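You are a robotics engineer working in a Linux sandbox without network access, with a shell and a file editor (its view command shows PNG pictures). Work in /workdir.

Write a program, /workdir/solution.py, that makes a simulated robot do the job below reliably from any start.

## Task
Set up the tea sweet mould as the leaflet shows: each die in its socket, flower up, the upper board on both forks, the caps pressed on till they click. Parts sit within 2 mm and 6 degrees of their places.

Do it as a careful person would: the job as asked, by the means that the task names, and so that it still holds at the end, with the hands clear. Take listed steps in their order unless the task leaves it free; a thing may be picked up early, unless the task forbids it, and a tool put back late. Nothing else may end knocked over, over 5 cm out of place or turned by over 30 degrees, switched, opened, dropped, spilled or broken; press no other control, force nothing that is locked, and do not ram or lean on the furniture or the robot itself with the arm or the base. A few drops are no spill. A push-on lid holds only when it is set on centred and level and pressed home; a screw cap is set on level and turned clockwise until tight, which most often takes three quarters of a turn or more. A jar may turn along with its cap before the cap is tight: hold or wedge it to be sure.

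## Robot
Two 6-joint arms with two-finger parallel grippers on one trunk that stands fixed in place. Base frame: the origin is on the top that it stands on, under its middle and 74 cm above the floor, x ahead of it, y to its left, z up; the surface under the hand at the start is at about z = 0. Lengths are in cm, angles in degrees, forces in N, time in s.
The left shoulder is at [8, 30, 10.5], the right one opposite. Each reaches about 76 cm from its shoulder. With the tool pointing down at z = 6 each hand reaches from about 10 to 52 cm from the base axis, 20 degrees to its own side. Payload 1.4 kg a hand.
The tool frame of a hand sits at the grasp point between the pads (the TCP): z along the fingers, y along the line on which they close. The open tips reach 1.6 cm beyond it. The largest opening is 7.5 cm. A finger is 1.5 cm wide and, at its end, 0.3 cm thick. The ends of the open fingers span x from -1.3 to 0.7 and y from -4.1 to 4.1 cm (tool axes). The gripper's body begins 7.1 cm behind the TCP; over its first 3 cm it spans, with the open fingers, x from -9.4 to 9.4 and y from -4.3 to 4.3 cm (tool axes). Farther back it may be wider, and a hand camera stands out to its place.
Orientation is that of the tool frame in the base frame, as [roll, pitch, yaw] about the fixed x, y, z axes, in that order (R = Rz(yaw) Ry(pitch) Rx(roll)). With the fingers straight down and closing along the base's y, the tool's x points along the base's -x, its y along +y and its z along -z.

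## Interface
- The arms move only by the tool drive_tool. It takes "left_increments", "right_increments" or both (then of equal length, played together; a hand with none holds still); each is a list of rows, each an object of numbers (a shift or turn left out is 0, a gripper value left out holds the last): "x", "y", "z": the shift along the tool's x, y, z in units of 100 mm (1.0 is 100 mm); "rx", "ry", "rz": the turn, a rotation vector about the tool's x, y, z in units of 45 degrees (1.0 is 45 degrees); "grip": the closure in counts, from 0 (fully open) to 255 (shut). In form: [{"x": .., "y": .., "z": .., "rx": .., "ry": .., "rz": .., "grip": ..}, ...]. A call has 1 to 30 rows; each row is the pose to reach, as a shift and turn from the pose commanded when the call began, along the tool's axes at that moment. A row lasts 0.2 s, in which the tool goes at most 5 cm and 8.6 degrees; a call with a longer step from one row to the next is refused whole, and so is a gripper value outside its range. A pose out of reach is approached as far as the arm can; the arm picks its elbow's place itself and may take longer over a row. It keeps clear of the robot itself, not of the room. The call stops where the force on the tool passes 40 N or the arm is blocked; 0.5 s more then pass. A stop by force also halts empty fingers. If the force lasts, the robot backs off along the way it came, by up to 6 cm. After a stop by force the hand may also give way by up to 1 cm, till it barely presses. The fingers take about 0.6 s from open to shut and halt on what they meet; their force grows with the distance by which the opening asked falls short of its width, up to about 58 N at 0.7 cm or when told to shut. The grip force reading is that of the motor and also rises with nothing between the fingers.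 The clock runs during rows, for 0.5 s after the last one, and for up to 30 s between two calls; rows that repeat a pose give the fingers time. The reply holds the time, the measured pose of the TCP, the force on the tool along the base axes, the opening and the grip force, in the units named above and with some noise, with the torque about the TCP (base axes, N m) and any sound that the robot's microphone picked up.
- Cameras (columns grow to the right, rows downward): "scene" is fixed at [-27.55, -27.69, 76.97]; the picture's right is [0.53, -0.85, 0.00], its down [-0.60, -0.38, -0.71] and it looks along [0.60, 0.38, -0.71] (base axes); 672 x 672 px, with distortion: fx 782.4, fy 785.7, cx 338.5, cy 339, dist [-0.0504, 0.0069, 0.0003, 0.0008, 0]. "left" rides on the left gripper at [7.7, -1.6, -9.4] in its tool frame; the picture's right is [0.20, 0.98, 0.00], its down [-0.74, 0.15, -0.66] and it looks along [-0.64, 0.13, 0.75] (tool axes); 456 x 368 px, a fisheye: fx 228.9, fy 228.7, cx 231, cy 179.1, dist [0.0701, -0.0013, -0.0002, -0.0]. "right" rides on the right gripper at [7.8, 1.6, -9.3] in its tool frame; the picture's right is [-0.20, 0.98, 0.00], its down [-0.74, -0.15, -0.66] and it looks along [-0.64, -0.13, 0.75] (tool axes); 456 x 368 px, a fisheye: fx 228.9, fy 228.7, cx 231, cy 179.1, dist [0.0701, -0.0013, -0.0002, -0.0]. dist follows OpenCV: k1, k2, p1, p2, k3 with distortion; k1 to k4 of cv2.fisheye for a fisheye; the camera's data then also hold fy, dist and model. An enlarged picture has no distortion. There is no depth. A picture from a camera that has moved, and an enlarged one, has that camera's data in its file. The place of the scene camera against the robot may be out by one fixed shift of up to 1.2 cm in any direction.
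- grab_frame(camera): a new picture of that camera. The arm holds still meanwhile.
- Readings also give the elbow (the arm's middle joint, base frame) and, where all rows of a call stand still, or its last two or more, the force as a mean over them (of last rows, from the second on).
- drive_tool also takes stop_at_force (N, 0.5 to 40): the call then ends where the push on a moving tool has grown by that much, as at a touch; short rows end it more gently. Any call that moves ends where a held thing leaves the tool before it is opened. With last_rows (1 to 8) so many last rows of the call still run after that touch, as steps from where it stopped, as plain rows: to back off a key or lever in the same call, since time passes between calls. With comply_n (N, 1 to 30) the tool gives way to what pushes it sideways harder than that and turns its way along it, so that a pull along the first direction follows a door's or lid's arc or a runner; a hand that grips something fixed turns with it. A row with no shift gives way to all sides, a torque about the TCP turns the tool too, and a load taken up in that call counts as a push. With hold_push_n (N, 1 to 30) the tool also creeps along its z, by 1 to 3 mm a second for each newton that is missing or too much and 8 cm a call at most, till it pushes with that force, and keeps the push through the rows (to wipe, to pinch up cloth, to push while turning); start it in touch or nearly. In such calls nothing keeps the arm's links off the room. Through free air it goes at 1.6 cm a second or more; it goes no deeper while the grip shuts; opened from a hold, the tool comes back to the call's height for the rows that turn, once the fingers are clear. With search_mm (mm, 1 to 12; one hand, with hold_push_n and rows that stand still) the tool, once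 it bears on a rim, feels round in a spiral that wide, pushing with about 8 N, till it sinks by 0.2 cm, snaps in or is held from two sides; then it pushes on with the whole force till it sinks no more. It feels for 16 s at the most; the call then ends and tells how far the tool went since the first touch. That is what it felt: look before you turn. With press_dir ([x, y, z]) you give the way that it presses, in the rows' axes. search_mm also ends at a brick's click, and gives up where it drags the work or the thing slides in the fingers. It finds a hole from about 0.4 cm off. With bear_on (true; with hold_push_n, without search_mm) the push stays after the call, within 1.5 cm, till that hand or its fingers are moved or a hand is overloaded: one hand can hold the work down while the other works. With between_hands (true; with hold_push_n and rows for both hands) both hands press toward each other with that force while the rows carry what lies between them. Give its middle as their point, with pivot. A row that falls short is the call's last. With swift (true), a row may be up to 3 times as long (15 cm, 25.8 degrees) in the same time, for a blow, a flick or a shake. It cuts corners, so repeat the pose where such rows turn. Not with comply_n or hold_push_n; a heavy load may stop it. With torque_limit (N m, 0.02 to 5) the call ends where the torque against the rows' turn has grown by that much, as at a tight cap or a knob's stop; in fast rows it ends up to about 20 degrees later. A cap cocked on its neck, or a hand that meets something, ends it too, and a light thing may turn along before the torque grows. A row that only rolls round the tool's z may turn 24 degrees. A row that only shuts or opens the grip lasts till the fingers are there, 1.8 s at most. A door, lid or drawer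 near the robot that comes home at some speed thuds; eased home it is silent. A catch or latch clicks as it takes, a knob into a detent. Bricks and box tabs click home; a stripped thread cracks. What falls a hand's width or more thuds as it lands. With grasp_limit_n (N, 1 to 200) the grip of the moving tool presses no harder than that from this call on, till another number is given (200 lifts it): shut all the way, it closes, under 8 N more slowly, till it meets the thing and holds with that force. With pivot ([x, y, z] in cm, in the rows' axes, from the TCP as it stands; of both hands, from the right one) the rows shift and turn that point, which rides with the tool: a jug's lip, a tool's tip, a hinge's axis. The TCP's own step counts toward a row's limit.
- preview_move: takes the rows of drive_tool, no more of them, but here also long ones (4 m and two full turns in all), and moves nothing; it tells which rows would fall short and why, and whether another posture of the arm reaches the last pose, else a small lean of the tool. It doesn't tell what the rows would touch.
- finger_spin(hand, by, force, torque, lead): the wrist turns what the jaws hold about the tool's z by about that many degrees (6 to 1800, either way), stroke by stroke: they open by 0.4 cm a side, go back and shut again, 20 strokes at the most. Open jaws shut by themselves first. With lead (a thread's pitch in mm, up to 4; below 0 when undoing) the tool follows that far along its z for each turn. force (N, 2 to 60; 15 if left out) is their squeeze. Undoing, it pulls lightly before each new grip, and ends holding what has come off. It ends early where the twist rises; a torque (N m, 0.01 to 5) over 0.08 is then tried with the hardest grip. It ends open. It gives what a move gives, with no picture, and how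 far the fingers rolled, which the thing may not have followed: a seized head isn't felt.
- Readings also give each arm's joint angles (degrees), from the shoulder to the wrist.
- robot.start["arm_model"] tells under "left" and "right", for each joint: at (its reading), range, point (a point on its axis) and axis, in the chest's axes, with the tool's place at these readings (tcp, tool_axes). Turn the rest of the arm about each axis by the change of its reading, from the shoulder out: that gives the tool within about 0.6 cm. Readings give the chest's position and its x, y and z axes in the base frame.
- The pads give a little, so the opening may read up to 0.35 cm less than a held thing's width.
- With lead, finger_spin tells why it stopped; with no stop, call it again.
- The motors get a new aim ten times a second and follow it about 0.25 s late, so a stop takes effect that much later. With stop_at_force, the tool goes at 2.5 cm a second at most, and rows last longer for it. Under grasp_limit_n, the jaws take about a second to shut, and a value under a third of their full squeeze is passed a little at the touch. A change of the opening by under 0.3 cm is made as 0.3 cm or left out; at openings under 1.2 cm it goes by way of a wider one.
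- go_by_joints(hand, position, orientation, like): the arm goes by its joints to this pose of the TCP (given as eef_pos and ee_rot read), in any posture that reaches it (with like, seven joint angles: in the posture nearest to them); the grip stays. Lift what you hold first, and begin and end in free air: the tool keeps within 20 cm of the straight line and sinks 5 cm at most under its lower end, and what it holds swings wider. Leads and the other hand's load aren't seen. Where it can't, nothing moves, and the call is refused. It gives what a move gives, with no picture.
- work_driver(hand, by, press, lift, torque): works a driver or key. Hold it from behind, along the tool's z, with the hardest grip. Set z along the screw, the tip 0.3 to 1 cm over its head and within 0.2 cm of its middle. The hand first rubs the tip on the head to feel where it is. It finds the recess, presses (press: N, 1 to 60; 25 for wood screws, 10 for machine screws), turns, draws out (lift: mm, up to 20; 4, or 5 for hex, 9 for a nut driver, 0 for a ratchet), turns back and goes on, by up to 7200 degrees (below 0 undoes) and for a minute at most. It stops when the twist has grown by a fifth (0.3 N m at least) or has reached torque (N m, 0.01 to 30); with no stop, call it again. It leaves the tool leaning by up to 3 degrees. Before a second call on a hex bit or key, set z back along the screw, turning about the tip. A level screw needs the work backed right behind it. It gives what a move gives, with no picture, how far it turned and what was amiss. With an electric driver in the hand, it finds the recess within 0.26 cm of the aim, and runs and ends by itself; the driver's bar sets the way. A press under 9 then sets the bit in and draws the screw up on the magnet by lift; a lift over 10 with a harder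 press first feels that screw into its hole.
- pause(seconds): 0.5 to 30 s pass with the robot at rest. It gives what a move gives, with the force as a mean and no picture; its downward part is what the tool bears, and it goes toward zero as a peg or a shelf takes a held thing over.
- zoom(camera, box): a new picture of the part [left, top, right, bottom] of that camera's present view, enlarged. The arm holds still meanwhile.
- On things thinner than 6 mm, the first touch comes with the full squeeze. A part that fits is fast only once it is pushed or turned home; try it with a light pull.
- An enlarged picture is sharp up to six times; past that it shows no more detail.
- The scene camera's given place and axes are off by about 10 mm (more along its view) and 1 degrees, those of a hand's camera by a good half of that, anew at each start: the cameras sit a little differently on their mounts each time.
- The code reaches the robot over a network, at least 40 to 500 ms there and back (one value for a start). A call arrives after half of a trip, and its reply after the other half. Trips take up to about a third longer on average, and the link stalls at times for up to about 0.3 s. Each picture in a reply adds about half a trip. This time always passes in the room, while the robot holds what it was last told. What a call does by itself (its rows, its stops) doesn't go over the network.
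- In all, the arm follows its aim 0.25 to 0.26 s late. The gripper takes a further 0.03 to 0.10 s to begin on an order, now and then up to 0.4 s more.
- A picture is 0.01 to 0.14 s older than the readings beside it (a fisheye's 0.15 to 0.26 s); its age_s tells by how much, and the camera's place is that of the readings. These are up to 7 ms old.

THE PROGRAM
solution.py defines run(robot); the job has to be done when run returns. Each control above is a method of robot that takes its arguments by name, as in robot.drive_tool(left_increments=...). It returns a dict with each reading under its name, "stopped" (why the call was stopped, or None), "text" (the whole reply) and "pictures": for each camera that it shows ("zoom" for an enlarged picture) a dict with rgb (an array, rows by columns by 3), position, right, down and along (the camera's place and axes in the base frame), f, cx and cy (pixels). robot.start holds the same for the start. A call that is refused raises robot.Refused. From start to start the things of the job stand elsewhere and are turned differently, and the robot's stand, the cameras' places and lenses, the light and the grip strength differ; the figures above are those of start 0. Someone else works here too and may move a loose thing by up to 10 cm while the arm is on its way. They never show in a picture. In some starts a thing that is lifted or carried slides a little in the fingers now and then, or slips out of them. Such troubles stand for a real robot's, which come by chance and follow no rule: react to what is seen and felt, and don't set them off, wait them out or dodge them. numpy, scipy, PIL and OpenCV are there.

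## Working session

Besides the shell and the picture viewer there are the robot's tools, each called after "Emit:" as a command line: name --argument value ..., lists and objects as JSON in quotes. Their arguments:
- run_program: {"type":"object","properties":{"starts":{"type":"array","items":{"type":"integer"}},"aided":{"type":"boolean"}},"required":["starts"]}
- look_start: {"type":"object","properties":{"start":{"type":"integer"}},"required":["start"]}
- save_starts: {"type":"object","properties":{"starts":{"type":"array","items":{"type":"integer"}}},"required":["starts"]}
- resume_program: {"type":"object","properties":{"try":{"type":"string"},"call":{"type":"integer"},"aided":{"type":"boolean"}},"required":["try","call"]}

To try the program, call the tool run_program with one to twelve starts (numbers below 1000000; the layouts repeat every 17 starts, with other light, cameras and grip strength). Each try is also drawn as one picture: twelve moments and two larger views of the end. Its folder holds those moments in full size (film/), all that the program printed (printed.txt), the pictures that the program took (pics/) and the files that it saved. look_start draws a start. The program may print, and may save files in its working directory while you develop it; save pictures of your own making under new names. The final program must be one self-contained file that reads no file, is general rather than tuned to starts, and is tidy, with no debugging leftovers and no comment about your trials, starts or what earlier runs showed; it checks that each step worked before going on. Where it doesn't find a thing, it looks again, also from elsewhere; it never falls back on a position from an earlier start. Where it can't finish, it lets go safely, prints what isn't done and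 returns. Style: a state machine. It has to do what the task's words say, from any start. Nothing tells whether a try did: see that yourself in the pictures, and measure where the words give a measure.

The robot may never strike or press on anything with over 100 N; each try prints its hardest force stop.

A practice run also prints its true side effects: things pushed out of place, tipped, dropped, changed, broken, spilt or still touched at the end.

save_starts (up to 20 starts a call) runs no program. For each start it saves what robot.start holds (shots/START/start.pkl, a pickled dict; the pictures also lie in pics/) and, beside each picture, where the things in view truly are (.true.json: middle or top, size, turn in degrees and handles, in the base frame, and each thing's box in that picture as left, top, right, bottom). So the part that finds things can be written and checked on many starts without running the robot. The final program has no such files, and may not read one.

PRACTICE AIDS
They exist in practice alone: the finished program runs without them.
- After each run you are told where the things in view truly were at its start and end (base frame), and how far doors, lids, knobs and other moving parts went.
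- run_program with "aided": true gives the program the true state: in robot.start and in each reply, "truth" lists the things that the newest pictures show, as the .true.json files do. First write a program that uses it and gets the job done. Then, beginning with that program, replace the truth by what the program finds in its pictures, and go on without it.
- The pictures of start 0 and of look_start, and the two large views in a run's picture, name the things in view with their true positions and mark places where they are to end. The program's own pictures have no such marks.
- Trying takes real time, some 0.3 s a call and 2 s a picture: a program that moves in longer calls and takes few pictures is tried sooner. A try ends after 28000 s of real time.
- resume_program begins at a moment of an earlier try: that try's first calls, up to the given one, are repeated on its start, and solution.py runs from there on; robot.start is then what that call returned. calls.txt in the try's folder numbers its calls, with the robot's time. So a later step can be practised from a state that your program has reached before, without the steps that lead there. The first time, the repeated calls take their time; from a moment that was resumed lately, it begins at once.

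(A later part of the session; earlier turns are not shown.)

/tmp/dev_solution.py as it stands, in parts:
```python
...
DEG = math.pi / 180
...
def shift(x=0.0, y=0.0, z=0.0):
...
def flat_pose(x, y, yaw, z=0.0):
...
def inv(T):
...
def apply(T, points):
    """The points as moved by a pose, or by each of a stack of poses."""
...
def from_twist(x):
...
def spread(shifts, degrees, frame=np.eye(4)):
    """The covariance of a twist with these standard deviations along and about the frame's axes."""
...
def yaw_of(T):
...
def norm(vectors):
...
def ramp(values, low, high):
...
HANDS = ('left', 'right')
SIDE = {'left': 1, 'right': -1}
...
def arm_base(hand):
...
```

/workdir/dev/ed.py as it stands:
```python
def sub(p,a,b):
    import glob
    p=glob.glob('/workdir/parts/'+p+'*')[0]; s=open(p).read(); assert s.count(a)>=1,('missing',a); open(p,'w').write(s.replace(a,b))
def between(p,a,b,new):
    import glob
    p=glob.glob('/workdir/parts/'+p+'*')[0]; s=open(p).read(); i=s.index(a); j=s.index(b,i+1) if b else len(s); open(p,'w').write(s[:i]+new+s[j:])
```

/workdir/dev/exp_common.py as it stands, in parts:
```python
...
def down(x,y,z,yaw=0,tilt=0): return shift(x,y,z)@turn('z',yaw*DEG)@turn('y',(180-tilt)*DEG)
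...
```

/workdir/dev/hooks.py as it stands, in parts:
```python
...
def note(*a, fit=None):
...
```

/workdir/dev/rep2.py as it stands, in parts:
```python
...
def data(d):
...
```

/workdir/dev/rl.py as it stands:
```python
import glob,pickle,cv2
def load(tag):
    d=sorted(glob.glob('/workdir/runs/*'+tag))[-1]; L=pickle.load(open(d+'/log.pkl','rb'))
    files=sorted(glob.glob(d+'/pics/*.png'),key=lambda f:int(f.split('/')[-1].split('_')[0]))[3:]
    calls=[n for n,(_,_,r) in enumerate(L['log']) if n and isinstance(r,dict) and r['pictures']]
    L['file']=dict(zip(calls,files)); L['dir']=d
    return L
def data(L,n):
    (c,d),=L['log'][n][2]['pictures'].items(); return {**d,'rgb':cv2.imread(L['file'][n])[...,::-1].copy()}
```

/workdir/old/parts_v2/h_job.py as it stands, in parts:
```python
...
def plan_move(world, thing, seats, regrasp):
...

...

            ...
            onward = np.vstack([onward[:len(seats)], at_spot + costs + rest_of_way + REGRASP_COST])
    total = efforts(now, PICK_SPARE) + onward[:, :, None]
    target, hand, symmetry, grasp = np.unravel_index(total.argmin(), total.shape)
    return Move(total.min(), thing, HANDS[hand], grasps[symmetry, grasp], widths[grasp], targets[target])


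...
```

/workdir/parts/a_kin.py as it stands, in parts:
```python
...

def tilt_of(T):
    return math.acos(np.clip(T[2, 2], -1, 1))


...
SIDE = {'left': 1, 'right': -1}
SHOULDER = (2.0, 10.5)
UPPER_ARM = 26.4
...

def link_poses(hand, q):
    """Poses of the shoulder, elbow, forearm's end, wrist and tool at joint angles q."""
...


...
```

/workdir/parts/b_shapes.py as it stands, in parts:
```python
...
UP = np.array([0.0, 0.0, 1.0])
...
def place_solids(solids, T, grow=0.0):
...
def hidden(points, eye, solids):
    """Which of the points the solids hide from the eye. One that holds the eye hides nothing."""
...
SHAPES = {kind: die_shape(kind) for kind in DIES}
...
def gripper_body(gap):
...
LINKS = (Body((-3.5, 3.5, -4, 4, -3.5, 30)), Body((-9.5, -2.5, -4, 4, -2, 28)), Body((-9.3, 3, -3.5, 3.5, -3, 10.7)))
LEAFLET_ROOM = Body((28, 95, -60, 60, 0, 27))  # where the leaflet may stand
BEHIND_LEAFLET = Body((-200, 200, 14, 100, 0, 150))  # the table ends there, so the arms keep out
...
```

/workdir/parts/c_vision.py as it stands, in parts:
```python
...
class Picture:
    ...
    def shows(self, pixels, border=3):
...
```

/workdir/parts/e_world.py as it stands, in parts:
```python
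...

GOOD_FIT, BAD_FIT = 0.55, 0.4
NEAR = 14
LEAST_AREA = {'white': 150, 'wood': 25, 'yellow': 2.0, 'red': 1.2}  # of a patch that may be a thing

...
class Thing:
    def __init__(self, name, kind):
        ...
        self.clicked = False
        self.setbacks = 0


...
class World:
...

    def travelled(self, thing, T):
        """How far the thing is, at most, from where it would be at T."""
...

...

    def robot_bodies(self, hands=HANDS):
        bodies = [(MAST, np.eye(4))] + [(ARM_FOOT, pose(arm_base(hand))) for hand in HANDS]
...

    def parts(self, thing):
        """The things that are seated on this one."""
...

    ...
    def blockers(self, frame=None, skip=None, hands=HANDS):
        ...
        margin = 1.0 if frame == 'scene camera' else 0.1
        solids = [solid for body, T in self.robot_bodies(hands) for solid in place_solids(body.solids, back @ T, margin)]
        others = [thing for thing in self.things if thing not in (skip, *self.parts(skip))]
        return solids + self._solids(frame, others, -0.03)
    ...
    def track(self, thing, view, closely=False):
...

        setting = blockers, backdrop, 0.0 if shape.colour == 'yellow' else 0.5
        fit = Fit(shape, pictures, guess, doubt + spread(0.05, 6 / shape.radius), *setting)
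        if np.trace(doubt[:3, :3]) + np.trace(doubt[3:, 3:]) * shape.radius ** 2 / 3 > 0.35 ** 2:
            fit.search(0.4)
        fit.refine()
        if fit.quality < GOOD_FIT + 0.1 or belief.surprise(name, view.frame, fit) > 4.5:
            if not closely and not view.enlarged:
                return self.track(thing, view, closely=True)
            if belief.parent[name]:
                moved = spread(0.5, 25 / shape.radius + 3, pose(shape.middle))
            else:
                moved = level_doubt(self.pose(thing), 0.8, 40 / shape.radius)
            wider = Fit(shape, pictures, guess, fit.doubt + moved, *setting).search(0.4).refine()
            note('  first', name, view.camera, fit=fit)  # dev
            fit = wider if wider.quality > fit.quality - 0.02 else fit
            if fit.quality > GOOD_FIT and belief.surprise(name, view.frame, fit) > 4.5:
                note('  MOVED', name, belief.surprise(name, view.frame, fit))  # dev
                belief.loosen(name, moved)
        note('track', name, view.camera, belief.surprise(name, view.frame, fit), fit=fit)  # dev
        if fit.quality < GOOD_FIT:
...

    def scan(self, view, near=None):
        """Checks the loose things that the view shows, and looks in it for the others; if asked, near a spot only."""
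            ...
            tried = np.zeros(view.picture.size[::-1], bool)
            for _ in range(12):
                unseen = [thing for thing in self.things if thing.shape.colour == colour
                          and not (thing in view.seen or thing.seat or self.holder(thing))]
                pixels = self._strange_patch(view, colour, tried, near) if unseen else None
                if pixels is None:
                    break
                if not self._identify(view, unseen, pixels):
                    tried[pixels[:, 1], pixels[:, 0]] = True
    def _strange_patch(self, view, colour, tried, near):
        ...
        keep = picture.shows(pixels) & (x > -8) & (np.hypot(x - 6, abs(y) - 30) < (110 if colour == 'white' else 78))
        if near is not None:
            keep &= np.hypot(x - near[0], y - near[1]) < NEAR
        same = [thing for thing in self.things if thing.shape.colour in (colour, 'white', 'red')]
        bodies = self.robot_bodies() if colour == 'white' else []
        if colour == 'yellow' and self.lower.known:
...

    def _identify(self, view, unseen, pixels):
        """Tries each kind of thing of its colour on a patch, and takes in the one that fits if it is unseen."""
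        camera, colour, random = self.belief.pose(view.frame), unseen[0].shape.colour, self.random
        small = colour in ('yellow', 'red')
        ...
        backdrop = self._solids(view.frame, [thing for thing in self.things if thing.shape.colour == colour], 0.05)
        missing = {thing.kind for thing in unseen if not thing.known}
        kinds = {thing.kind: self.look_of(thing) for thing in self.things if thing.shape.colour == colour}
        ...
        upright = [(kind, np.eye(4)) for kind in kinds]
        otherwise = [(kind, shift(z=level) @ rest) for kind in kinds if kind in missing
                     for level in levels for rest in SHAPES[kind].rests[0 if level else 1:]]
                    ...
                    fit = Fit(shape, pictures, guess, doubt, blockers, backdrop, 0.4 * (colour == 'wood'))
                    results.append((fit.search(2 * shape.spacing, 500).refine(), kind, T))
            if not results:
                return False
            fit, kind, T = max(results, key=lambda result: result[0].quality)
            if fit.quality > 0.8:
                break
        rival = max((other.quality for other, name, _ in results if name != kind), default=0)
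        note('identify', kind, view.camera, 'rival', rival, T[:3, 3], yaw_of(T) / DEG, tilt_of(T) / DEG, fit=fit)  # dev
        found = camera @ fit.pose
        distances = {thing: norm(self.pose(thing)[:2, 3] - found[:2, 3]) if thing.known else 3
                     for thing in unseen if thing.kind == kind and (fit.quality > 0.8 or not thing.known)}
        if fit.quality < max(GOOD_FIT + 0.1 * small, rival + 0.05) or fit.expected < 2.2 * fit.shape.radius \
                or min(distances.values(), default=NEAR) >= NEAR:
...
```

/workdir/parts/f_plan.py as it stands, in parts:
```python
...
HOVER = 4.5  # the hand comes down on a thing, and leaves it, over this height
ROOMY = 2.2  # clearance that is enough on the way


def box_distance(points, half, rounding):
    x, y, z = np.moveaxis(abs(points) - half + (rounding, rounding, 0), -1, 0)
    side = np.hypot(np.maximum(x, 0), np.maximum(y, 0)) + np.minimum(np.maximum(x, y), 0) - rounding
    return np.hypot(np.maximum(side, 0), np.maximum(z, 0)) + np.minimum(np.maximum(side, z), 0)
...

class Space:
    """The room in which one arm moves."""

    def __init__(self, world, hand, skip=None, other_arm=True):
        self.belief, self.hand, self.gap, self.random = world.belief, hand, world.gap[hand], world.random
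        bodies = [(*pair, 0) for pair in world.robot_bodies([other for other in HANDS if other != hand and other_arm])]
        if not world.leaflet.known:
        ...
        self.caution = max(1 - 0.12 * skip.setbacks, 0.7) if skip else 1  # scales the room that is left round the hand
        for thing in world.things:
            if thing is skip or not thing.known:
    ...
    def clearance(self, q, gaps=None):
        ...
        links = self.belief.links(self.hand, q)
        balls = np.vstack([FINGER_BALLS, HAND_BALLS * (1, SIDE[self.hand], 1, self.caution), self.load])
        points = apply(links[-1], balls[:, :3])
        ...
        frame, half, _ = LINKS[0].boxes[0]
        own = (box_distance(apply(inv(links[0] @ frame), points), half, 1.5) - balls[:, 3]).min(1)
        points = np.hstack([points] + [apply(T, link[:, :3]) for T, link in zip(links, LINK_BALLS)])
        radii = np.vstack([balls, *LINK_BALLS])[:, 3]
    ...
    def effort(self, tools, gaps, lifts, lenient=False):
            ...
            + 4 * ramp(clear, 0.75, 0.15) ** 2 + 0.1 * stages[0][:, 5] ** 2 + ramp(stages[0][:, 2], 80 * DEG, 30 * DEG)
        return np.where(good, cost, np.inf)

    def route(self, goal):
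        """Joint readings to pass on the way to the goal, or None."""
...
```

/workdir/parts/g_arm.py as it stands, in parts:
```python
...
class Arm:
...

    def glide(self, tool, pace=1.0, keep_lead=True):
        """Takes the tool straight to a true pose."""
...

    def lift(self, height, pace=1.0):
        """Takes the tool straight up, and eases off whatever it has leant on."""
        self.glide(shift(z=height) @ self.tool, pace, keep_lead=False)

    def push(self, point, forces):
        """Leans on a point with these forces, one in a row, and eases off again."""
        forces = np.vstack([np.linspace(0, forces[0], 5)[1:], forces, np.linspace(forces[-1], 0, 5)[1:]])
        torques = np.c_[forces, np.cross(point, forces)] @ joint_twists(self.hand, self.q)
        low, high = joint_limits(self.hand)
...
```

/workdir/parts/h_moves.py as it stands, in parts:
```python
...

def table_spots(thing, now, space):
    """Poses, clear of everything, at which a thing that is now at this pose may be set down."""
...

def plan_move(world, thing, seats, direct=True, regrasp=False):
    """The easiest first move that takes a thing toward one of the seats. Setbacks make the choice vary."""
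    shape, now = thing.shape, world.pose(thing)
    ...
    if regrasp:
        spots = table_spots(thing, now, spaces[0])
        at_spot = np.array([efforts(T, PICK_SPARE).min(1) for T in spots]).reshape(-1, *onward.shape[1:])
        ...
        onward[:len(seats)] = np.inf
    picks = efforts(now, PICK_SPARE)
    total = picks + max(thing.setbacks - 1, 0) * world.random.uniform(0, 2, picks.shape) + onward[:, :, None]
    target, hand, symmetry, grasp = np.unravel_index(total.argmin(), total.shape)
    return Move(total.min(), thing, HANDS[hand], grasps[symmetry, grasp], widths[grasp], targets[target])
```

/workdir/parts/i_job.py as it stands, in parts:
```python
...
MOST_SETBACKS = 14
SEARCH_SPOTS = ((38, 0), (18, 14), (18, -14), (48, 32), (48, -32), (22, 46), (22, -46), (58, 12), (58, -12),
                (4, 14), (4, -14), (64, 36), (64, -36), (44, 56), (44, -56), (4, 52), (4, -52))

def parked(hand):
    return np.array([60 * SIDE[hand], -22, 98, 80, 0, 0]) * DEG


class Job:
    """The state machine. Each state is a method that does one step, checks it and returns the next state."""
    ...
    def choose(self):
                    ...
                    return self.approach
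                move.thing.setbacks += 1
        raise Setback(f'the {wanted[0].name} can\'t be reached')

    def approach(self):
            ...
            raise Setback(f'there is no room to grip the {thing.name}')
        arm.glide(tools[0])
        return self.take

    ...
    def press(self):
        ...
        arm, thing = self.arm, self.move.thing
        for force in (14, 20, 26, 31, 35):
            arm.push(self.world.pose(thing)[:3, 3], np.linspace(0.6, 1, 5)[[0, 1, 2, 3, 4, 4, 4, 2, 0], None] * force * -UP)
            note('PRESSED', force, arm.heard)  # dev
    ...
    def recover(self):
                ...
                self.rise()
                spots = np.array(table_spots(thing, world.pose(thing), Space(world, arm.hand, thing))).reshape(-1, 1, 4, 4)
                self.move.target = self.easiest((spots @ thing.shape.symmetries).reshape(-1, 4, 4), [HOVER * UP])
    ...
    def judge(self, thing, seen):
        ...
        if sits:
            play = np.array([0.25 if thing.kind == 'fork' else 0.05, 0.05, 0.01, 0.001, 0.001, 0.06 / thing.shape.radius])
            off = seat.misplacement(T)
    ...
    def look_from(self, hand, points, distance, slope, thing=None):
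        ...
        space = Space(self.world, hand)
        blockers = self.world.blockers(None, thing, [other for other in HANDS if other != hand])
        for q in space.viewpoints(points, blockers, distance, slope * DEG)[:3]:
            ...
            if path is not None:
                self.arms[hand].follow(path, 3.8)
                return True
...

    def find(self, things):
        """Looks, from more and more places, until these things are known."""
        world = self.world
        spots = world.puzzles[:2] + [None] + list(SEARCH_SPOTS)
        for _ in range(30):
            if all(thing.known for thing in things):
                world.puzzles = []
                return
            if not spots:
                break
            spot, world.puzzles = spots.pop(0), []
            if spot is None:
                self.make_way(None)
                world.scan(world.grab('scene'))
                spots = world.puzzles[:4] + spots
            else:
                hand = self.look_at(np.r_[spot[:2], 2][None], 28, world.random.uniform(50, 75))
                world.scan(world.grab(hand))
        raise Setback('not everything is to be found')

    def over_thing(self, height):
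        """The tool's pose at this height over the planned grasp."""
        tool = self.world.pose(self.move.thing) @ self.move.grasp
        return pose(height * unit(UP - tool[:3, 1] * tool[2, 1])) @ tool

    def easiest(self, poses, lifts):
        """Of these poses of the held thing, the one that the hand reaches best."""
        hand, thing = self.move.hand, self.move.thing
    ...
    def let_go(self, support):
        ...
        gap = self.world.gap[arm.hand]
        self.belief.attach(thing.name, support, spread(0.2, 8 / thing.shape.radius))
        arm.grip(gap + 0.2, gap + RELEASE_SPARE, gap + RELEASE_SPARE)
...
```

```bash
cd /workdir/dev && cat > t3.py <<'E'
from rf import *
import collections,lib
from scipy.ndimage import binary_fill_holes
rng=np.random.default_rng(0); R=collections.defaultdict(list)
V={'none':lambda p,s,d:p.maps[s.colour],'close':Picture.silhouettes,
 'fill':lambda p,s,d:np.maximum(p.maps[s.colour],binary_fill_holes(p.maps[s.colour]>.5)&(p.maps[s.colour]<=.5))}
for s in (4,12,9,16,13):
    L=load('015_start%d'%s)
    for r in L['refit']:
        m=re.search(r'track (\w+) die (left|right).* (F\d+) q([\d.]+)',r['line'])
        if not m or float(m[4])<.55 or rng.random()>(.8 if m[1] in('diamond','square') else .3): continue
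        r=dict(r); sh=SHAPES[r['kind']]
        r['guess']=r['guess']@from_twist(rng.normal(size=6)*np.r_[[.3]*3,[2*DEG]*3]); r['doubt']=r['doubt']+spread(.5,25/sh.radius+3,pose(sh.middle))
        P=[Picture(data(L,int(c.split('_')[0])),r['table']) for c in r['calls']]
        qs=[]
        for k,v in V.items():
            Picture.silhouettes=v
            for d in (r['doubt'],spread(.5,2)): qs.append(Fit(sh,P,r['guess'],d,r['blockers'],r['backdrop']).search(.4).refine().quality)
        R[0].append([float(m[4])]+qs)
        if min(qs)<float(m[4])-.12 or max(qs)>float(m[4])+.12: print(s,m[3],m[1],m[4],np.array(qs))
v=np.array(R[0]); print(len(v),(v[:,1:]<v.max(1,keepdims=True)-.12).sum(0))
E
python t3.py
```

```text
4 F21 square 0.86 [ 0.54  0.85  0.89  0.86  0.54  0.85]
4 F38 square 0.91 [ 0.91  0.92  0.72  0.91  0.91  0.92]
4 F77 diamond 0.56 [ 0.37  0.45  0.93  0.94  0.57  0.47]
4 F150 hexagonal 0.96 [ 0.27  0.96  0.96  0.96  0.27  0.96]
4 F182 hexagonal 0.97 [ 0.98  0.98  0.38  0.97  0.98  0.98]
12 F52 hexagonal 0.96 [ 0.97  0.96  0.97  0.96  0.41  0.96]
12 F63 oval 0.95 [ 0.45  0.96  0.95  0.96  0.95  0.96]
12 F97 diamond 0.96 [ 0.66  0.96  0.96  0.96  0.96  0.96]
12 F106 diamond 0.97 [ 0.73  0.97  0.97  0.97  0.97  0.97]
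12 F118 diamond 0.59 [ 0.39  0.53  0.93  0.93  0.93  0.93]
12 F125 diamond 0.90 [ 0.90  0.91  0.56  0.91  0.90  0.91]
9 F40 diamond 0.71 [ 0.85  0.73  0.85  0.73  0.85  0.73]
9 F67 oval 0.83 [ 0.22  0.83  0.21  0.83  0.22  0.83]
9 F71 oval 0.92 [ 0.93  0.92  0.55  0.93  0.93  0.93]
9 F100 round 0.83 [ 0.83  0.82  0.61  0.82  0.83  0.82]
9 F104 round 0.90 [ 0.56  0.90  0.90  0.90  0.56  0.90]
9 F117 diamond 0.83 [ 0.50  0.83  0.82  0.83  0.24  0.83]
16 F101 oval 0.93 [ 0.52  0.93  0.49  0.93  0.48  0.93]
16 F110 square 0.94 [ 0.95  0.94  0.50  0.94  0.94  0.94]
16 F112 square 0.94 [ 0.92  0.94  0.34  0.92  0.94  0.92]
16 F114 square 0.92 [ 0.92  0.89  0.39  0.88  0.92  0.91]
16 F116 square 0.89 [ 0.91  0.91  0.61  0.90  0.90  0.91]
16 F118 square 0.92 [ 0.91  0.48  0.47  0.45  0.78  0.40]
16 F122 square 0.97 [ 0.97  0.97  0.97  0.26  0.97  0.97]
16 F153 diamond 0.86 [ 0.86  0.86  0.28  0.86  0.87  0.86]
13 F43 oval 0.91 [ 0.75  0.90  0.76  0.90  0.75  0.90]
13 F68 oval 0.96 [ 0.96  0.96  0.41  0.96  0.96  0.96]
13 F74 oval 0.94 [ 0.94  0.94  0.36  0.95  0.94  0.94]
13 F104 square 0.91 [ 0.92  0.89  0.44  0.90  0.92  0.90]
13 F165 round 0.98 [ 0.50  0.98  0.54  0.98  0.50  0.98]
175 [ 13   4  19   3  11   3]
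```

```bash
cd /workdir/dev && cat > /tmp/e4.py <<'E'
import sys; sys.path.insert(0,'/workdir/dev')
from ed import *
# ---- world
sub('e','GOOD_FIT, BAD_FIT = 0.55, 0.4\nNEAR = 14\n','SURE_FIT, GOOD_FIT, BAD_FIT = 0.8, 0.55, 0.4\nUNLIKELY = 4.5  # standard deviations\nNEAR = 14\n')
between('e',"        setting = blockers, backdrop","        note('track'",'''        setting = blockers, backdrop, 0.0 if shape.colour == 'yellow' else 0.5
        fit = first = Fit(shape, pictures, guess, doubt + spread(0.05, 6 / shape.radius), *setting)
        if np.trace(doubt[:3, :3]) + np.trace(doubt[3:, 3:]) * shape.radius ** 2 / 3 > 0.35 ** 2:
            fit.search(0.4)
        fit.refine()
        if fit.quality < 0.7 or belief.surprise(name, view.frame, fit) > UNLIKELY:
            if not closely and not view.enlarged:
                return self.track(thing, view, closely=True)
            note('  first', name, view.camera, fit=fit)  # dev
            for shifts, swing in ((0.5, 0.05), (0.4, 0.4), (0.8, 0.7)):
                wider = Fit(shape, pictures, guess, first.doubt + self._stirred(thing, shifts, swing), *setting)
                if wider.search(0.4).refine().quality > fit.quality - 0.01:
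                    fit = wider
                    if fit.quality > SURE_FIT:
                        break
            if fit.quality > GOOD_FIT and belief.surprise(name, view.frame, fit) > UNLIKELY:
                note('  MOVED', name, belief.surprise(name, view.frame, fit))  # dev
                belief.loosen(name, self._stirred(thing, 0.8, 0.7))
''')
sub('e','''    def scan(self, view, near=None):''','''    def _stirred(self, thing, shifts, swing):
        """The doubt of a thing that may have shifted by so much, and turned so that its ends swung by so much."""
        degrees = swing / thing.shape.radius / DEG
        if self.belief.parent[thing.name]:
            return spread(shifts, degrees + 5 * swing, pose(thing.shape.middle))
        return level_doubt(self.pose(thing), shifts, degrees)

    def on_table(self, points, margin=0.0):
        """Which of the points are over the table, at the back of which the leaflet stands."""
        x, y, _ = apply(inv(levelled(self.pose(self.leaflet))), points).T
        return (abs(x) < 65 - margin) & (abs(y + 28) < 39 - margin)

    def table_grid(self):
        """Points all over the part of the table that is in reach."""
        points = np.mgrid[0:76:4, -72:73:4, 1:2].reshape(3, -1).T.astype(float)
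        points = points[np.hypot(points[:, 0] - 6, abs(points[:, 1]) - 30) < 68]
        return points[self.on_table(points, 4)] if self.leaflet.known else points

    def unseen(self, view, points):
        """Those of the points that the view doesn't show well."""
        seen = apply(inv(self.belief.pose(view.frame)), points)
        shown = view.picture.shows(view.picture.pixels(seen), 20) & (norm(seen) < view.picture.focal[0] / 5.5)
        return points[~shown | hidden(seen, np.zeros(3), self.blockers(view.frame))]

    def scan(self, view, near=None):''')
sub('a','''def tilt_of(T):''','''def levelled(T):
    return flat_pose(T[0, 3], T[1, 3], yaw_of(T))


def tilt_of(T):''')
sub('e','''        if near is not None:
            keep &=''','''        if self.leaflet.known:
            keep &= self.on_table(apply(camera, points), -5)
        if near is not None:
            keep &=''')
sub('e','''        self.setbacks = 0
''','''        self.may_have_fallen = False
        self.failures = []  # the hands and joint readings at which work on it went wrong
        self.impasses = 0  # how often no move was found for it
''')
sub('e',"missing = {thing.kind for thing in unseen if not thing.known}","fallen = {thing.kind for thing in unseen if thing.may_have_fallen and not thing.known}")
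sub('e',"if kind in missing","if kind in fallen")
between('e',"                    results.append((fit.search","        note('identify'",'''                    fit.search(2 * shape.spacing, 500).refine()
                    results.append((fit.quality + 0.2 * fit.paint - 0.08 * (rest[2, 2] < 0.9), fit, kind, T))
            if not results:
                return False
            score, fit, kind, T = max(results, key=lambda result: result[0])
            if fit.quality > SURE_FIT + 0.05:
                break
        rival = max((result[0] for result in results if result[2] != kind), default=0)
''')
sub('e',"(fit.quality > 0.8 or not thing.known)","(fit.quality > SURE_FIT or not thing.known)")
sub('e',"if fit.quality < max(GOOD_FIT + 0.1 * small, rival + 0.05) or fit.expected","if fit.quality < GOOD_FIT + 0.1 * small or score < rival + 0.05 or fit.expected")
sub('e','''            for _ in range(12):
                unseen = [thing for thing in self.things if thing.shape.colour == colour
                          and not (thing in view.seen or thing.seat or self.holder(thing))]
                pixels = self._strange_patch(view, colour, tried, near) if unseen else None
                if pixels is None:
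                    break
                if not self._identify(view, unseen, pixels):''','''            for _ in range(12):
                sought = [thing for thing in self.things if thing.shape.colour == colour
                          and not (thing in view.seen or thing.seat or self.holder(thing))]
                pixels = self._strange_patch(view, colour, tried, near) if sought else None
                if pixels is None:
                    break
                if not self._identify(view, sought, pixels):''')
sub('e','def _identify(self, view, unseen, pixels)','def _identify(self, view, sought, pixels)')
sub('e','that fits if it is unseen','that fits if it is sought')
sub('e','unseen[0].shape','sought[0].shape'); sub('e','for thing in unseen','for thing in sought')
sub('e','''        solids = [solid for body, T in self.robot_bodies(hands) for solid in place_solids(body.solids, back @ T, margin)]''','''        solids = [solid for body, T in self.robot_bodies(hands)
                  for solid in place_solids(body.solids, back @ T, margin)]''')
# ---- plan
sub('f','''ROOMY = 2.2  # clearance that is enough on the way
''','''ROOMY = 2.2  # clearance that is enough on the way
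SELF_ROOM = {MAST: 1.0, ARM_FOOT: 2.6, LINKS[0]: 2.6}  # what the robot insists on between the hand and itself
''')
between('f',"        bodies = [(*pair, 0)","        for thing in world.things",'''        self.failures = [q for side, q in skip.failures if side == hand] if skip else []
        self.daring = min(skip.impasses / 3, 1) if skip else 0  # takes from the room that is left round the hand
        self.load = np.zeros((0, 4))
        bodies = [(body, T, SELF_ROOM.get(body, 0) * (1 - self.daring))
                  for body, T in world.robot_bodies([other for other in HANDS if other != hand and other_arm])]
        if world.leaflet.known:
            bodies.append((BEHIND_LEAFLET, levelled(world.pose(world.leaflet)), 0))
        else:
            bodies.append((LEAFLET_ROOM, np.eye(4), 0))
''')
sub('f',"1, self.caution), self.load])","1, 1 - 0.3 * self.daring), self.load])")
sub('f','''- balls[:, 3]).min(1)
        points''','''- balls[:, 3]).min(1) \\
            - SELF_ROOM[LINKS[0]] * (1 - self.daring)
        points''')
sub('f','''        return np.where(good, cost, np.inf)''','''        for q in self.failures:
            cost += 3 * ramp(norm(stages[0] - q), 45 * DEG, 10 * DEG)
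        return np.where(good, cost, np.inf)''')
sub('f','''    """The room in which one arm moves."""''','''    """The room in which one arm moves. The thing to skip is the one that it is to work on."""''')
# ---- arm
between('g','    def travel','    def glide','''    def cross(self, path, pace=3.8):
        """Follows a path through free air. If something stops the arm, it goes back by the way that it came."""
        try:
            self.follow(path, pace)
        except Setback:
            path = np.vstack([np.linspace(a, b, 12) for a, b in zip(path, path[1:])])
            self.follow([self.q, *path[max(norm(path - self.q).argmin() - 1, 0)::-1]], pace / 2)
            raise

    def travel(self, goal, pace=3.8):
        """Goes round the obstacles to these joint readings."""
        if not joint_room(self.hand, goal) > 0:
            raise Setback('a pose is out of reach')
        if abs(goal - self.q).max() > 1.5 * DEG:
            path = Space(self.world, self.hand).route(goal)
            if path is None:
                raise Setback('no way is free')
            note('travel', self.hand, len(path), goal / DEG)  # dev
            self.cross(path, pace)
        if self.adrift:
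            self.anchor()

''')
between('g','    def lift','    def push','''    def lift(self, height, pace=1.0):
        """Takes the tool straight up, or by the shoulder if that is out of reach, and eases off what it leant on."""
        tool = shift(z=height) @ self.tool
        if np.isnan(self.belief.joints(self.hand, tool)).any():
            tool = self.belief.links(self.hand, self.q - (0, height / 55, 0, 0, 0, 0))[-1]
        self.glide(tool, pace, keep_lead=False)

''')
# ---- moves
between('h','def table_spots','def plan_move','''def table_spots(world, thing):
    """Poses, clear of everything, at which a thing may be set down."""
    random, space = world.random, Space(world, HANDS[0], thing, other_arm=False)
    rests = thing.shape.rests[:2 if tilt_of(world.pose(thing)) > 60 * DEG else 1]
    poses = []
    for _ in range(1500):
        x, y, yaw = random.uniform((14, -46, 0), (44, 46, 2 * math.pi))
        T = flat_pose(x, y * random.choice((0.4, 1)), yaw) @ rests[random.integers(len(rests))]
        points = apply(T, thing.shape.skin)
        if world.on_table(points, 6).all() and space.distance(points).min() > 3:
            poses.append(T)
            if len(poses) == 60 * len(rests):
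                break
    return poses


''')
sub('h',"table_spots(thing, now, spaces[0])","table_spots(world, thing)")
sub('h',''' Setbacks make the choice vary."""''','"""')
between('h',"    picks = efforts","    target, hand","    total = efforts(now, PICK_SPARE) + onward[:, :, None]\n")
# ---- job
between('i','SEARCH_SPOTS','\n\ndef parked','')
sub('i',"np.array(table_spots(thing, world.pose(thing), Space(world, arm.hand, thing)))","np.array(table_spots(world, thing))")
sub('i','''                move.thing.setbacks += 1
        raise Setback(f'the {wanted[0].name} can\\'t be reached')''','''                move.thing.impasses += 1
        self.lose(wanted[0])
        raise Setback(f'the {wanted[0].name} can\\'t be reached')''')
sub('i','''            thing.setbacks += 1
''','''            thing.failures.append((arm.hand, arm.q))
''')
sub('i','''        arm.glide(tools[0])
''','''        thing.may_have_fallen = True
        arm.glide(tools[0])
''')
between('i','    def find','    def over_thing','''    def find(self, things):
        """Looks until these things are known: where something odd showed, from afar, and where no look has reached."""
        world = self.world
        spots, unseen = world.puzzles[:2] + [None], world.table_grid()
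        for _ in range(30):
            world.puzzles = []
            if all(thing.known for thing in things):
                return
            if not len(unseen):
                unseen = world.table_grid()
                for thing in things:
                    thing.may_have_fallen |= not thing.known
            company = (norm(unseen[:, None] - unseen) < NEAR).sum(1)
            spot = spots.pop(0) if spots else unseen[np.argmax(company / norm(unseen - (30, 0, 30)) ** 2)]
            if spot is None:
                self.make_way(None)
                view = world.grab('scene')
            else:
                view = world.grab(self.look_at(np.r_[spot[:2], 2][None], 28, world.random.uniform(50, 75)))
                unseen = unseen[norm(unseen - spot) > 9]
            world.scan(view)
            unseen = world.unseen(view, unseen)
            if spot is None:
                spots = world.puzzles[:4] + spots
        raise Setback('not everything is to be found')

''')
sub('i',"spread(0.2, 8 / thing.shape.radius))","spread(0.1, 3 / thing.shape.radius))")
sub('i','''        for force in (14, 20, 26, 31, 35):
            arm.push(self.world.pose(thing)[:3, 3], np.linspace(0.6, 1, 5)[[0, 1, 2, 3, 4, 4, 4, 2, 0], None] * force * -UP)''','''        swell = np.array([0.6, 0.7, 0.8, 0.9, 1, 1, 1, 0.8, 0.6])
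        for force in (14, 20, 26, 31, 35):
            arm.push(self.world.pose(thing)[:3, 3], np.outer(force * swell, -UP))''')
sub('i','''            play = np.array([0.25 if thing.kind == 'fork' else 0.05, 0.05, 0.01, 0.001, 0.001, 0.06 / thing.shape.radius])''','''            along = 0.25 if thing.kind == 'fork' else 0.05
            play = np.array([along, 0.05, 0.01, 0.001, 0.001, 0.06 / thing.shape.radius])''')
sub('f','''            nodes = ends[0] + share * (ends[1] - ends[0]) \\
                + (random.normal(size=(count, 6)) - (0, 1, 0.5, 0, 0, 0)) / scale * random.uniform(1, 4, (count, 1)) ** 2
''','''            detours = (random.normal(size=(count, 6)) - (0, 1, 0.5, 0, 0, 0)) * random.uniform(1, 4, (count, 1)) ** 2
            nodes = ends[0] + share * (ends[1] - ends[0]) + detours / scale
''')
E
python /tmp/e4.py && (python fake.py 0 1 2 3 4 5 6 7 8 > /tmp/f1 & python fake.py 9 10 11 12 13 14 15 16 > /tmp/f2; wait; cat /tmp/f1 /tmp/f2)
```

```text
0 incomplete 11Traceback (most recent call last):
  File "/workdir/dev/fake.py", line 53, in <module>
    t=time.time(); DEV['job']=j=Job(_Rec(Fake(i))); j.run()
                                                    ~~~~~^^
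  File "/workdir/parts/i_job.py", line 27, in run
    state = state()
  File "/workdir/parts/i_job.py", line 55, in survey
    self.find([self.world.leaflet, self.lower])
    ~~~~~~~~~^^^^^^^^^^^^^^^^^^^^^^^^^^^^^^^^^^
  File "/workdir/parts/i_job.py", line 352, in find
    unseen = world.unseen(view, unseen)
  File "/workdir/parts/e_world.py", line 193, in unseen
    shown = view.picture.shows(view.picture.pixels(seen), 20) & (norm(seen) < view.picture.focal[0] / 5.5)
            ^^^^^^^^^^^^
AttributeError: 'V' object has no attribute 'picture'
Traceback (most recent call last):
  File "/workdir/dev/fake.py", line 53, in <module>
    t=time.time(); DEV['job']=j=Job(_Rec(Fake(i))); j.run()
                                                    ~~~~~^^
  File "/workdir/parts/i_job.py", line 27, in run
    state = state()
  File "/workdir/parts/i_job.py", line 55, in survey
    self.find([self.world.leaflet, self.lower])
    ~~~~~~~~~^^^^^^^^^^^^^^^^^^^^^^^^^^^^^^^^^^
  File "/workdir/parts/i_job.py", line 352, in find
    unseen = world.unseen(view, unseen)
  File "/workdir/parts/e_world.py", line 193, in unseen
    shown = view.picture.shows(view.picture.pixels(seen), 20) & (norm(seen) < view.picture.focal[0] / 5.5)
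            ^^^^^^^^^^^^
AttributeError: 'V' object has no attribute 'picture'
```

```bash
cd /workdir/dev && sed -i 's/^LAG\*=0/LAG*=0; World.unseen=lambda w,v,p:p/' fake.py && (python fake.py 1 2 3 4 5 6 7 8 > /tmp/f1 & python fake.py 9 10 11 13 14 15 16 > /tmp/f2; wait; cat /tmp/f1 /tmp/f2)
```

```text
1 cpu 55 sim 535 hex:R0/5 ova:R0/5 rou:R1/10 squ:R1/15 dia:R3/20 for:R9/40 for:R12/25>T for:L1/15 upp:R1/10 cap:R1/10 cap:R2/15 {' no way is free': 1}
2 cpu 23 sim 515 hex:R0/5 hex:R0/5 rou:L1/15 squ:L2/25 dia:R3/20 ova:L4/30 for:R1/0 for:R10/0>T for:R1/20 upp:R4/10 cap:R1/5 cap:R2/15 {' there is no room to grip the hexagonal die': 1}
3 cpu 60 sim 527 rou:L0/10 squ:L1/15 dia:R2/25 hex:L3/30 ova:L5/35 for:R1/10 for:R8/35 upp:R2/20 cap:R1/10 cap:L2/20 {}
4 cpu 4 sim 235 dia:R0/5 squ:L0/10 hex:R0/10 ova:L3/25 rou:Linf/180 rou:R5/25 {" the round die can't be reached": 1, ' there is no room to grip the round die': 1}
5 cpu 38 sim 571 squ:L0/10 ova:L1/10 hex:L1/15 rou:L2/20 dia:L3/20 for:R1/15 for:R15/25>T for:L3/30 upp:L1/15 cap:L2/10 cap:R2/15 {}
6 cpu 50 sim 537 squ:L0/10 ova:L2/20 hex:L2/20 dia:L3/20 rou:L8/50 for:R1/15 for:R9/0>T for:L2/25 upp:L3/10 cap:R2/15 cap:L4/30 {}
7 cpu 14 sim 213 hex:R0/10 squ:R1/15 rou:R1/20 dia:R4/20 ova:Linf/180 ova:Linf/180 {" the oval die can't be reached": 2}
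8 cpu 39 sim 390 squ:R0/5 rou:L0/10 hex:L4/35 hex:R0/10 ova:R4/35 dia:L9/0>T dia:R2/20 for:R6/5 for:Linf/40 {' no way is free': 1, " the fork 1 can't be reached": 1}
9 cpu 2 sim 134 dia:L0/5 hex:L0/10 hex:L0/10 {' there is no room to grip the hexagonal die': 2}
10 cpu 37 sim 550 dia:L1/10 ova:L1/15 squ:L1/20 hex:L2/15 rou:L2/20 for:R2/20 for:R11/0>T for:L5/10 upp:L3/20 cap:L2/15 cap:R3/25 {}
11 cpu 7 sim 218 dia:R0/5 squ:L0/10 hex:L1/15 ova:R6/35 rou:Linf/180 rou:Linf/180 {" the round die can't be reached": 2}
13 cpu 29 sim 568 rou:L0/5 ova:L0/10 hex:L1/15 squ:L1/20 dia:L3/20 for:R1/15 for:R9/15>T for:L2/5 upp:L2/20 cap:R2/15 cap:R8/0>T cap:L1/10 {}
14 cpu 48 sim 430 hex:R0/5 squ:R0/5 rou:R0/5 ova:R1/10 dia:R5/15 for:R2/10 for:R5/15 upp:R1/10 cap:R1/5 cap:R8/45 {}
15 cpu 58 sim 469 squ:R1/15 hex:R2/20 ova:R3/25 dia:R4/20 rou:R9/25 for:R8/35 for:R7/10>T for:L1/15 upp:R4/25 cap:R2/15 cap:R4/30 {}
16 cpu 28 sim 516 rou:L0/10 ova:R1/10 squ:L1/20 ova:L1/20 hex:L2/20 dia:L8/30 for:R2/5 for:R9/35 upp:L1/15 cap:R1/10 cap:R4/30 {' there is no room to grip the oval die': 1}
```

```bash
cd /workdir/dev && python sc.py | awk '{print $1,$2,$3,$4}' | sort -k4,4 -k3,3 -k2,2n | awk '{k=$1" "$3" "$4; a[k]=a[k]" "$2} END{for(k in a) print k":"a[k]}' | sort; grep -B2 "out of reach" ../runs/015_start12/notes.txt | cut -c1-260 | head -12; grep -B2 -m2 "out of reach" ../runs/015_start4/notes.txt | cut -c1-260; python - <<'E'
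import pickle
o=pickle.load(open('prev.pkl','rb')); print(len(o))
for r in list({r[:40]:r for t,f,r in o}.values())[:4]: print(r[:420])
E
cat exp4.py | head -40
```

```text
B cam mast3: 0.2 0.4 0.9 1.1
B cam up0: -0.6 -0.5 -0.5 -0.3 0.0 0.1 0.2 0.3 0.4 0.5 0.7 0.7 0.9 1.4 1.6 2.0 2.3 3.1
B fing foot0: 0.7 0.9 1.0 1.1 1.1 1.1 1.1 1.2 1.2 1.3 1.6 1.6 1.8 1.9 1.9 1.9 2.1 2.1 2.2 2.3 2.4 2.4 2.8 3.2 3.4
B fing mast0: 0.4 0.5 0.8 1.2
B fing mast3: 0.7
B fing up0: 0.0 0.1 0.2 0.2 0.4 0.6 0.9 1.0 1.1 1.1 1.1 1.2 1.2 1.2 1.4 1.4 1.5 1.6 1.8 1.9 2.0 2.0 2.1 2.2 2.3 2.7 2.7 2.9
B l4 mast3: -1.8 3.4
B plate up0: 1.0
O l4 oup0: -1.8 -1.5 -1.5 -1.4 -1.4
173 227s track upper board left 1.95 F96 q0.99 p0.00 e110 s12 [-0.3 -0.3 -0.9 -0.2 -0.2 -0.1]
176 229s track diamond die left 1.06 F97 q0.96 p0.97 e28 s91 [0.1 -0.4 0.5 -0.0 -0.0 0.1]
177 231s REPLY {'left hand out of reach, approached as far as the arm can': "row 5 (row 5: the arm would meet the robot's body; short by 0.6 cm and 0.0 degrees)"}
177 231s SETBACK a pose was out of reach
--
456 576s track cap 2 left 0.77 F209 q0.94 p0.00 e12 s83 [-0.1 -1.0 -0.3 -0.3 -0.2 2.4]
459 578s track cap 2 left 0.93 F210 q0.95 p0.00 e13 s89 [0.5 -0.4 0.3 -1.2 -0.3 3.9]
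460 580s REPLY {'left hand out of reach, approached as far as the arm can': 'row 6 (row 6: the arm would meet the other arm; short by 0.5 cm and 0.0 degrees)'}
460 580s SETBACK a pose was out of reach
192 312s track upper board left 2.61 F121 q0.94 p0.00 e51 s8 [1.3 -1.4 -0.6 -0.4 -0.0 -0.2]
195 314s track round die left 1.10 F122 q0.94 p0.81 e48 s72 [-0.0 0.3 0.6 0.1 0.1 0.0]
196 316s REPLY {'left hand out of reach, approached as far as the arm can': "row 4 (row 4: the arm would meet the robot's body; short by 0.9 cm and 0.0 degrees)"}
196 316s SETBACK a pose was out of reach
500
left hand would fall short: row 3, 4 (row 3: the arm would meet the robot's body; short by 1.8 cm and 10.0 degrees; another posture of the arm reaches the last pose)
every row is in reach
left hand would fall short: row 4 (row 4: the arm would meet the robot's body; short by 9.0 cm and 0.0 degrees; no clear posture reaches the last pose from here)

def run(robot):
    DEV['job'] = j = Job(_Rec(robot)); w = j.world
    j.prepare()
    rng = np.random.default_rng(1); out = []
    w.leaflet.known = True; w.belief.set('leaflet', flat_pose(84, 0, -90 * DEG), spread(.1, .1))
    arm = j.arms['left']
    arm.travel(np.array([-30, -10, 100, 75, 0, 0]) * DEG); arm.grip(4.8)
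    sp = Space(w, 'left')
    while len(out) < 500:
        T = np.array([flat_pose(*rng.uniform((-4, -28, 0), (26, 52, 6.3)), rng.uniform(1.8, 3.5)) @ turn('y', math.pi + rng.normal() * 18 * DEG) for _ in range(3000)])
        q = solve_joints('left', T); qh = solve_joints('left', shift(z=6) @ T)
        ok = (joint_room('left', q) > 3 * DEG) & (joint_room('left', qh) > 3 * DEG)
        T, q, qh = T[ok], q[ok], qh[ok]
        for t, cc, qq in zip(T, sp.clearance(solve_joints('left', shift(z=.5) @ T)), qh):
            near = min(norm(t[:2, 3] - b) for b in ((6, 30), (6, -30), (0, 0)))
            if cc < -0.3 or near > 17: continue
            far = shift(x=9, z=6) @ t; qf = solve_joints('left', far)
            if not joint_room('left', qf) > 0: continue
            poses = [tool_pose('left', arm.q + s * (qf - arm.q)) for s in (.33, .66, 1)] + [t]
            rows = [dict(zip(('x', 'y', 'z', 'rx', 'ry', 'rz'), map(float, twist(inv(arm.command) @ p) / np.repeat((10, 45 * DEG), 3)))) for p in poses]
            try: r = robot.preview_move(left_increments=rows)['text']
            except robot.Refused as e: r = 'REFUSED ' + str(e)
            out.append((t, far, r))
            if len(out) >= 500: break
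        pickle.dump(out, open('prev.pkl', 'wb'))
```

```bash
cd /workdir/dev && cat > /tmp/e5.py <<'E'
import sys; sys.path.insert(0,'/workdir/dev')
from ed import *
between('i','def parked','class Job','')
sub('a','def link_poses','''def parked(hand):
    return np.array([60 * SIDE[hand], -22, 98, 80, 0, 0]) * DEG


def link_poses''')
between('f','SELF_ROOM =','\n\ndef box_distance','')
between('f','class Space:','    def route','''def box_set_distance(points, boxes):
    """From each point to the nearest of the boxes, up to 11."""
    result = np.full(points.shape[:-1], 11.0)
    x, y, z = np.moveaxis(points, -1, 0).astype(np.float32)
    for T, half, rounding in boxes:
        reach = abs(T[:3, :3]) @ half + 11
        near = (z < T[2, 3] + reach[2]) & (abs(x - T[0, 3]) < reach[0]) & (abs(y - T[1, 3]) < reach[1])
        result[near] = np.minimum(result[near], box_distance(apply(inv(T), points[near]), half, rounding))
    return result


def place_boxes(body, T, margin=0.0):
    return [(T @ frame, half + margin, rounding + margin) for frame, half, rounding in body.boxes]


class Space:
    """The room in which one arm moves, or in which it is to work on a thing while the other arm is parked."""

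    def __init__(self, world, hand, work=None):
        self.belief, self.hand, self.gap, self.random = world.belief, hand, world.gap[hand], world.random
        self.failures = [q for side, q in work.failures if side == hand] if work else []
        self.caution = max(1 - 0.12 * work.impasses, 0.7) if work else 1  # scales the room left round the hand
        other = OTHER[hand]
        bodies = world.robot_bodies({other: parked(other) if work else self.belief.readings[other]})
        self.robot_boxes = [box for body, T in bodies for box in place_boxes(body, T)]
        if world.leaflet.known:
            self.boxes = place_boxes(BEHIND_LEAFLET, levelled(world.pose(world.leaflet)))
        else:
            self.boxes = place_boxes(LEAFLET_ROOM, np.eye(4))
        self.load = np.zeros((0, 4))
        for thing in world.things:
            if thing is work or not thing.known:
                continue
            if world.holder(thing) == hand:
                self.load = np.pad(apply(self.belief.pose(thing.name, hand), thing.shape.skin), ((0, 0), (0, 1)))
            else:
                doubt = math.sqrt(self.belief.doubt(thing.name, hand).diagonal()[:3].max())
                margin = 0 if work else np.clip(1.5 * doubt - 0.8, 0, 3)
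                self.boxes += place_boxes(thing.shape, world.pose(thing), margin)

    def _clearances(self, q, gaps):
        """For each row of joint readings, how clear the arm and its load are of the things, and of the robot."""
        links = self.belief.links(self.hand, q)
        balls = np.vstack([FINGER_BALLS, HAND_BALLS * (1, SIDE[self.hand], 1, self.caution), self.load])
        points = apply(links[-1], balls[:, :3])
        opening = links[-1][:, :3, 1] * np.reshape(gaps, (-1, 1)) / 2
        points[:, :len(FINGER_BALLS)] += np.sign(FINGER_BALLS[:, 1:2]) * opening[:, None]
        frame, half, _ = LINKS[0].boxes[0]
        upper_arm = (box_distance(apply(inv(links[0] @ frame), points), half, 1.5) - balls[:, 3]).min(1)
        points = np.hstack([points] + [apply(T, link[:, :3]) for T, link in zip(links, LINK_BALLS)])
        radii = np.vstack([balls, *LINK_BALLS])[:, 3]
        return ((np.minimum(box_set_distance(points, self.boxes), points[..., 2]) - radii).min(1),
                np.minimum((box_set_distance(points, self.robot_boxes) - radii).min(1), upper_arm))

    def clearance(self, q):
        return np.minimum(*self._clearances(q, self.gap))

    def effort(self, tools, gaps, lifts, lenient=False):
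        """How awkward each tool pose is to reach, along with the poses shifted from it by the lifts."""
        stages = [self.belief.joints(self.hand, pose(lift) @ tools) for lift in [np.zeros(3), *lifts]]
        room = np.min([joint_room(self.hand, q) for q in stages], 0)
        tilt = np.arccos(np.clip(-tools[:, 2, 2], -1, 1))
        good = (room > (0 if lenient else 4 * DEG)) & (tilt < 65 * DEG) & (abs(tools[:, 2, 1]) < 0.55)
        clear = np.full((2, len(tools)), 11.0)
        for q in (stages[0], stages[-1]):
            for chunk in np.array_split(np.flatnonzero(good), good.sum() // 2000 + 1):
                clear[:, chunk] = np.minimum(clear[:, chunk], self._clearances(q[chunk], gaps[chunk]))
            good &= clear.min(0) > (-0.15 if lenient else 0.15)
        cost = (tilt / (30 * DEG)) ** 2 + 8 * abs(tools[:, 2, 1]) + 3 * ramp(room, 18 * DEG, 4 * DEG) ** 2 \\
            + 4 * ramp(clear[0], 0.75, 0.15) ** 2 + 5 * ramp(clear[1], 3.0, 0.5) \\
            + 0.1 * stages[0][:, 5] ** 2 + ramp(stages[0][:, 2], 80 * DEG, 30 * DEG)
        for q in self.failures:
            cost += 3 * ramp(norm(stages[0] - q), 45 * DEG, 10 * DEG)
        return np.where(good, cost, np.inf)

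''')
sub('a',"SHOULDER = (","OTHER = {'left': 'right', 'right': 'left'}\nSHOULDER = (")
between('e','    def robot_bodies','    def parts','''    def robot_bodies(self, postures):
        """The robot's bodies with their poses. Of the arms, only those count whose joint readings are given."""
        bodies = [(MAST, np.eye(4))] + [(ARM_FOOT, pose(arm_base(hand))) for hand in HANDS]
        for hand, q in postures.items():
            links = self.belief.links(hand, q)
            bodies += [*zip(LINKS, links), (gripper_body(round(self.gap[hand], 1)), links[-1])]
        return bodies

''')
sub('e','''self.robot_bodies(hands)
''','''self.robot_bodies({hand: self.belief.readings[hand] for hand in hands})
''')
sub('e','self.robot_bodies() if','self.robot_bodies(self.belief.readings) if')
sub('h',', other_arm=False','')
sub('h','space.distance(points).min()','box_set_distance(points, space.boxes + space.robot_boxes).min()')
sub('i','[other for other in HANDS if other != hand]','[OTHER[hand]]')
sub('i','self.arms[hand].follow(path, 3.8)','self.arms[hand].cross(path)')
E
python /tmp/e5.py; (python fake.py 1 2 3 4 5 6 7 8 > /tmp/f1 & python fake.py 9 10 11 13 14 15 16 > /tmp/f2; wait; cat /tmp/f1 /tmp/f2)
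```

```text
1 cpu 11 sim 451 hex:R0/5 ova:R0/5 squ:R1/15 rou:R2/10 dia:R3/20 for:R6/15 for:R9/40 upp:R1/10 cap:R1/10 cap:R2/15 {}
2 cpu 5 sim 530 hex:R0/0 rou:L1/15 squ:L2/25 dia:R3/20 ova:L4/30 for:R1/0 for:R10/0>T for:L1/15 upp:R4/10 cap:R1/5 cap:R2/15 {}
3 cpu 4 sim 490 rou:L0/10 squ:L1/15 dia:R2/25 hex:L3/30 ova:L5/35 for:R1/10 for:R8/35 upp:R2/20 cap:R1/10 cap:L2/20 {}
4 cpu 5 sim 540 dia:R0/5 squ:L0/10 hex:R0/10 ova:L3/25 rou:L4/10 for:R1/10 for:R8/0>T for:L2/10 upp:R1/15 cap:R1/10 cap:L3/25 {}
5 cpu 4 sim 523 squ:L0/10 ova:L1/10 hex:L1/15 rou:L2/20 dia:L3/20 for:R1/15 for:L8/30 upp:L1/15 cap:L2/10 cap:R2/15 {}
6 cpu 6 sim 489 squ:L0/10 ova:L2/20 hex:L2/20 dia:L3/20 rou:L8/50 for:R1/15 for:R9/0>T for:L2/25 upp:L3/10 cap:R2/15 cap:L3/25 {}
7 cpu 10 sim 536 hex:R0/10 squ:R1/15 rou:R1/20 dia:R4/20 ova:L17/45>T ova:R0/10 for:R5/15 for:R14/30>T for:R3/30 upp:R2/15 cap:R1/10 cap:R3/25 {}
8 cpu 21 sim 565 squ:R0/5 rou:L0/10 hex:L4/35 hex:R0/10 ova:R4/35 dia:R7/20 for:R4/20 for:R9/10 upp:L2/20 cap:R1/10 cap:R2/15 {' no way is free': 1}
9 cpu 5 sim 515 dia:L0/5 squ:R1/15 rou:R2/15 hex:R3/30 ova:R3/30 for:R5/35 for:R8/15 upp:L3/25 cap:R2/20 cap:R4/30 {}
10 cpu 6 sim 559 dia:L1/10 ova:L1/15 squ:L1/20 hex:L2/15 rou:L2/20 for:R2/20 for:R11/0>T for:L5/10 upp:L3/20 cap:L2/15 cap:R3/25 {}
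11 cpu 6 sim 575 dia:R0/5 squ:L0/10 hex:L1/15 ova:R3/25 rou:L9/5 for:L2/15 for:R7/10>T for:R1/10 upp:R3/15 cap:R1/10 cap:L3/25 {}
13 cpu 7 sim 560 rou:L0/5 ova:L0/10 hex:L1/15 squ:L1/20 dia:L3/20 for:R1/15 for:R8/10>T for:L2/0 upp:L2/20 cap:R2/15 cap:R8/0>T cap:L1/10 {}
14 cpu 5 sim 405 hex:R0/5 squ:R0/5 rou:R0/5 ova:R1/10 dia:R3/20 for:R2/10 for:R5/15 upp:R1/10 cap:R1/5 cap:R8/45 {}
15 cpu 5 sim 480 squ:R1/15 hex:R2/20 ova:R3/25 dia:R4/20 rou:R7/10 for:R8/35 for:R7/10>T for:L1/15 upp:R4/25 cap:R2/15 cap:R4/30 {}
16 cpu 4 sim 474 rou:L0/10 squ:L1/20 ova:L1/20 hex:L2/20 dia:L8/30 for:R2/5 for:R9/35 upp:L1/15 cap:R1/10 cap:R4/30 {}
```

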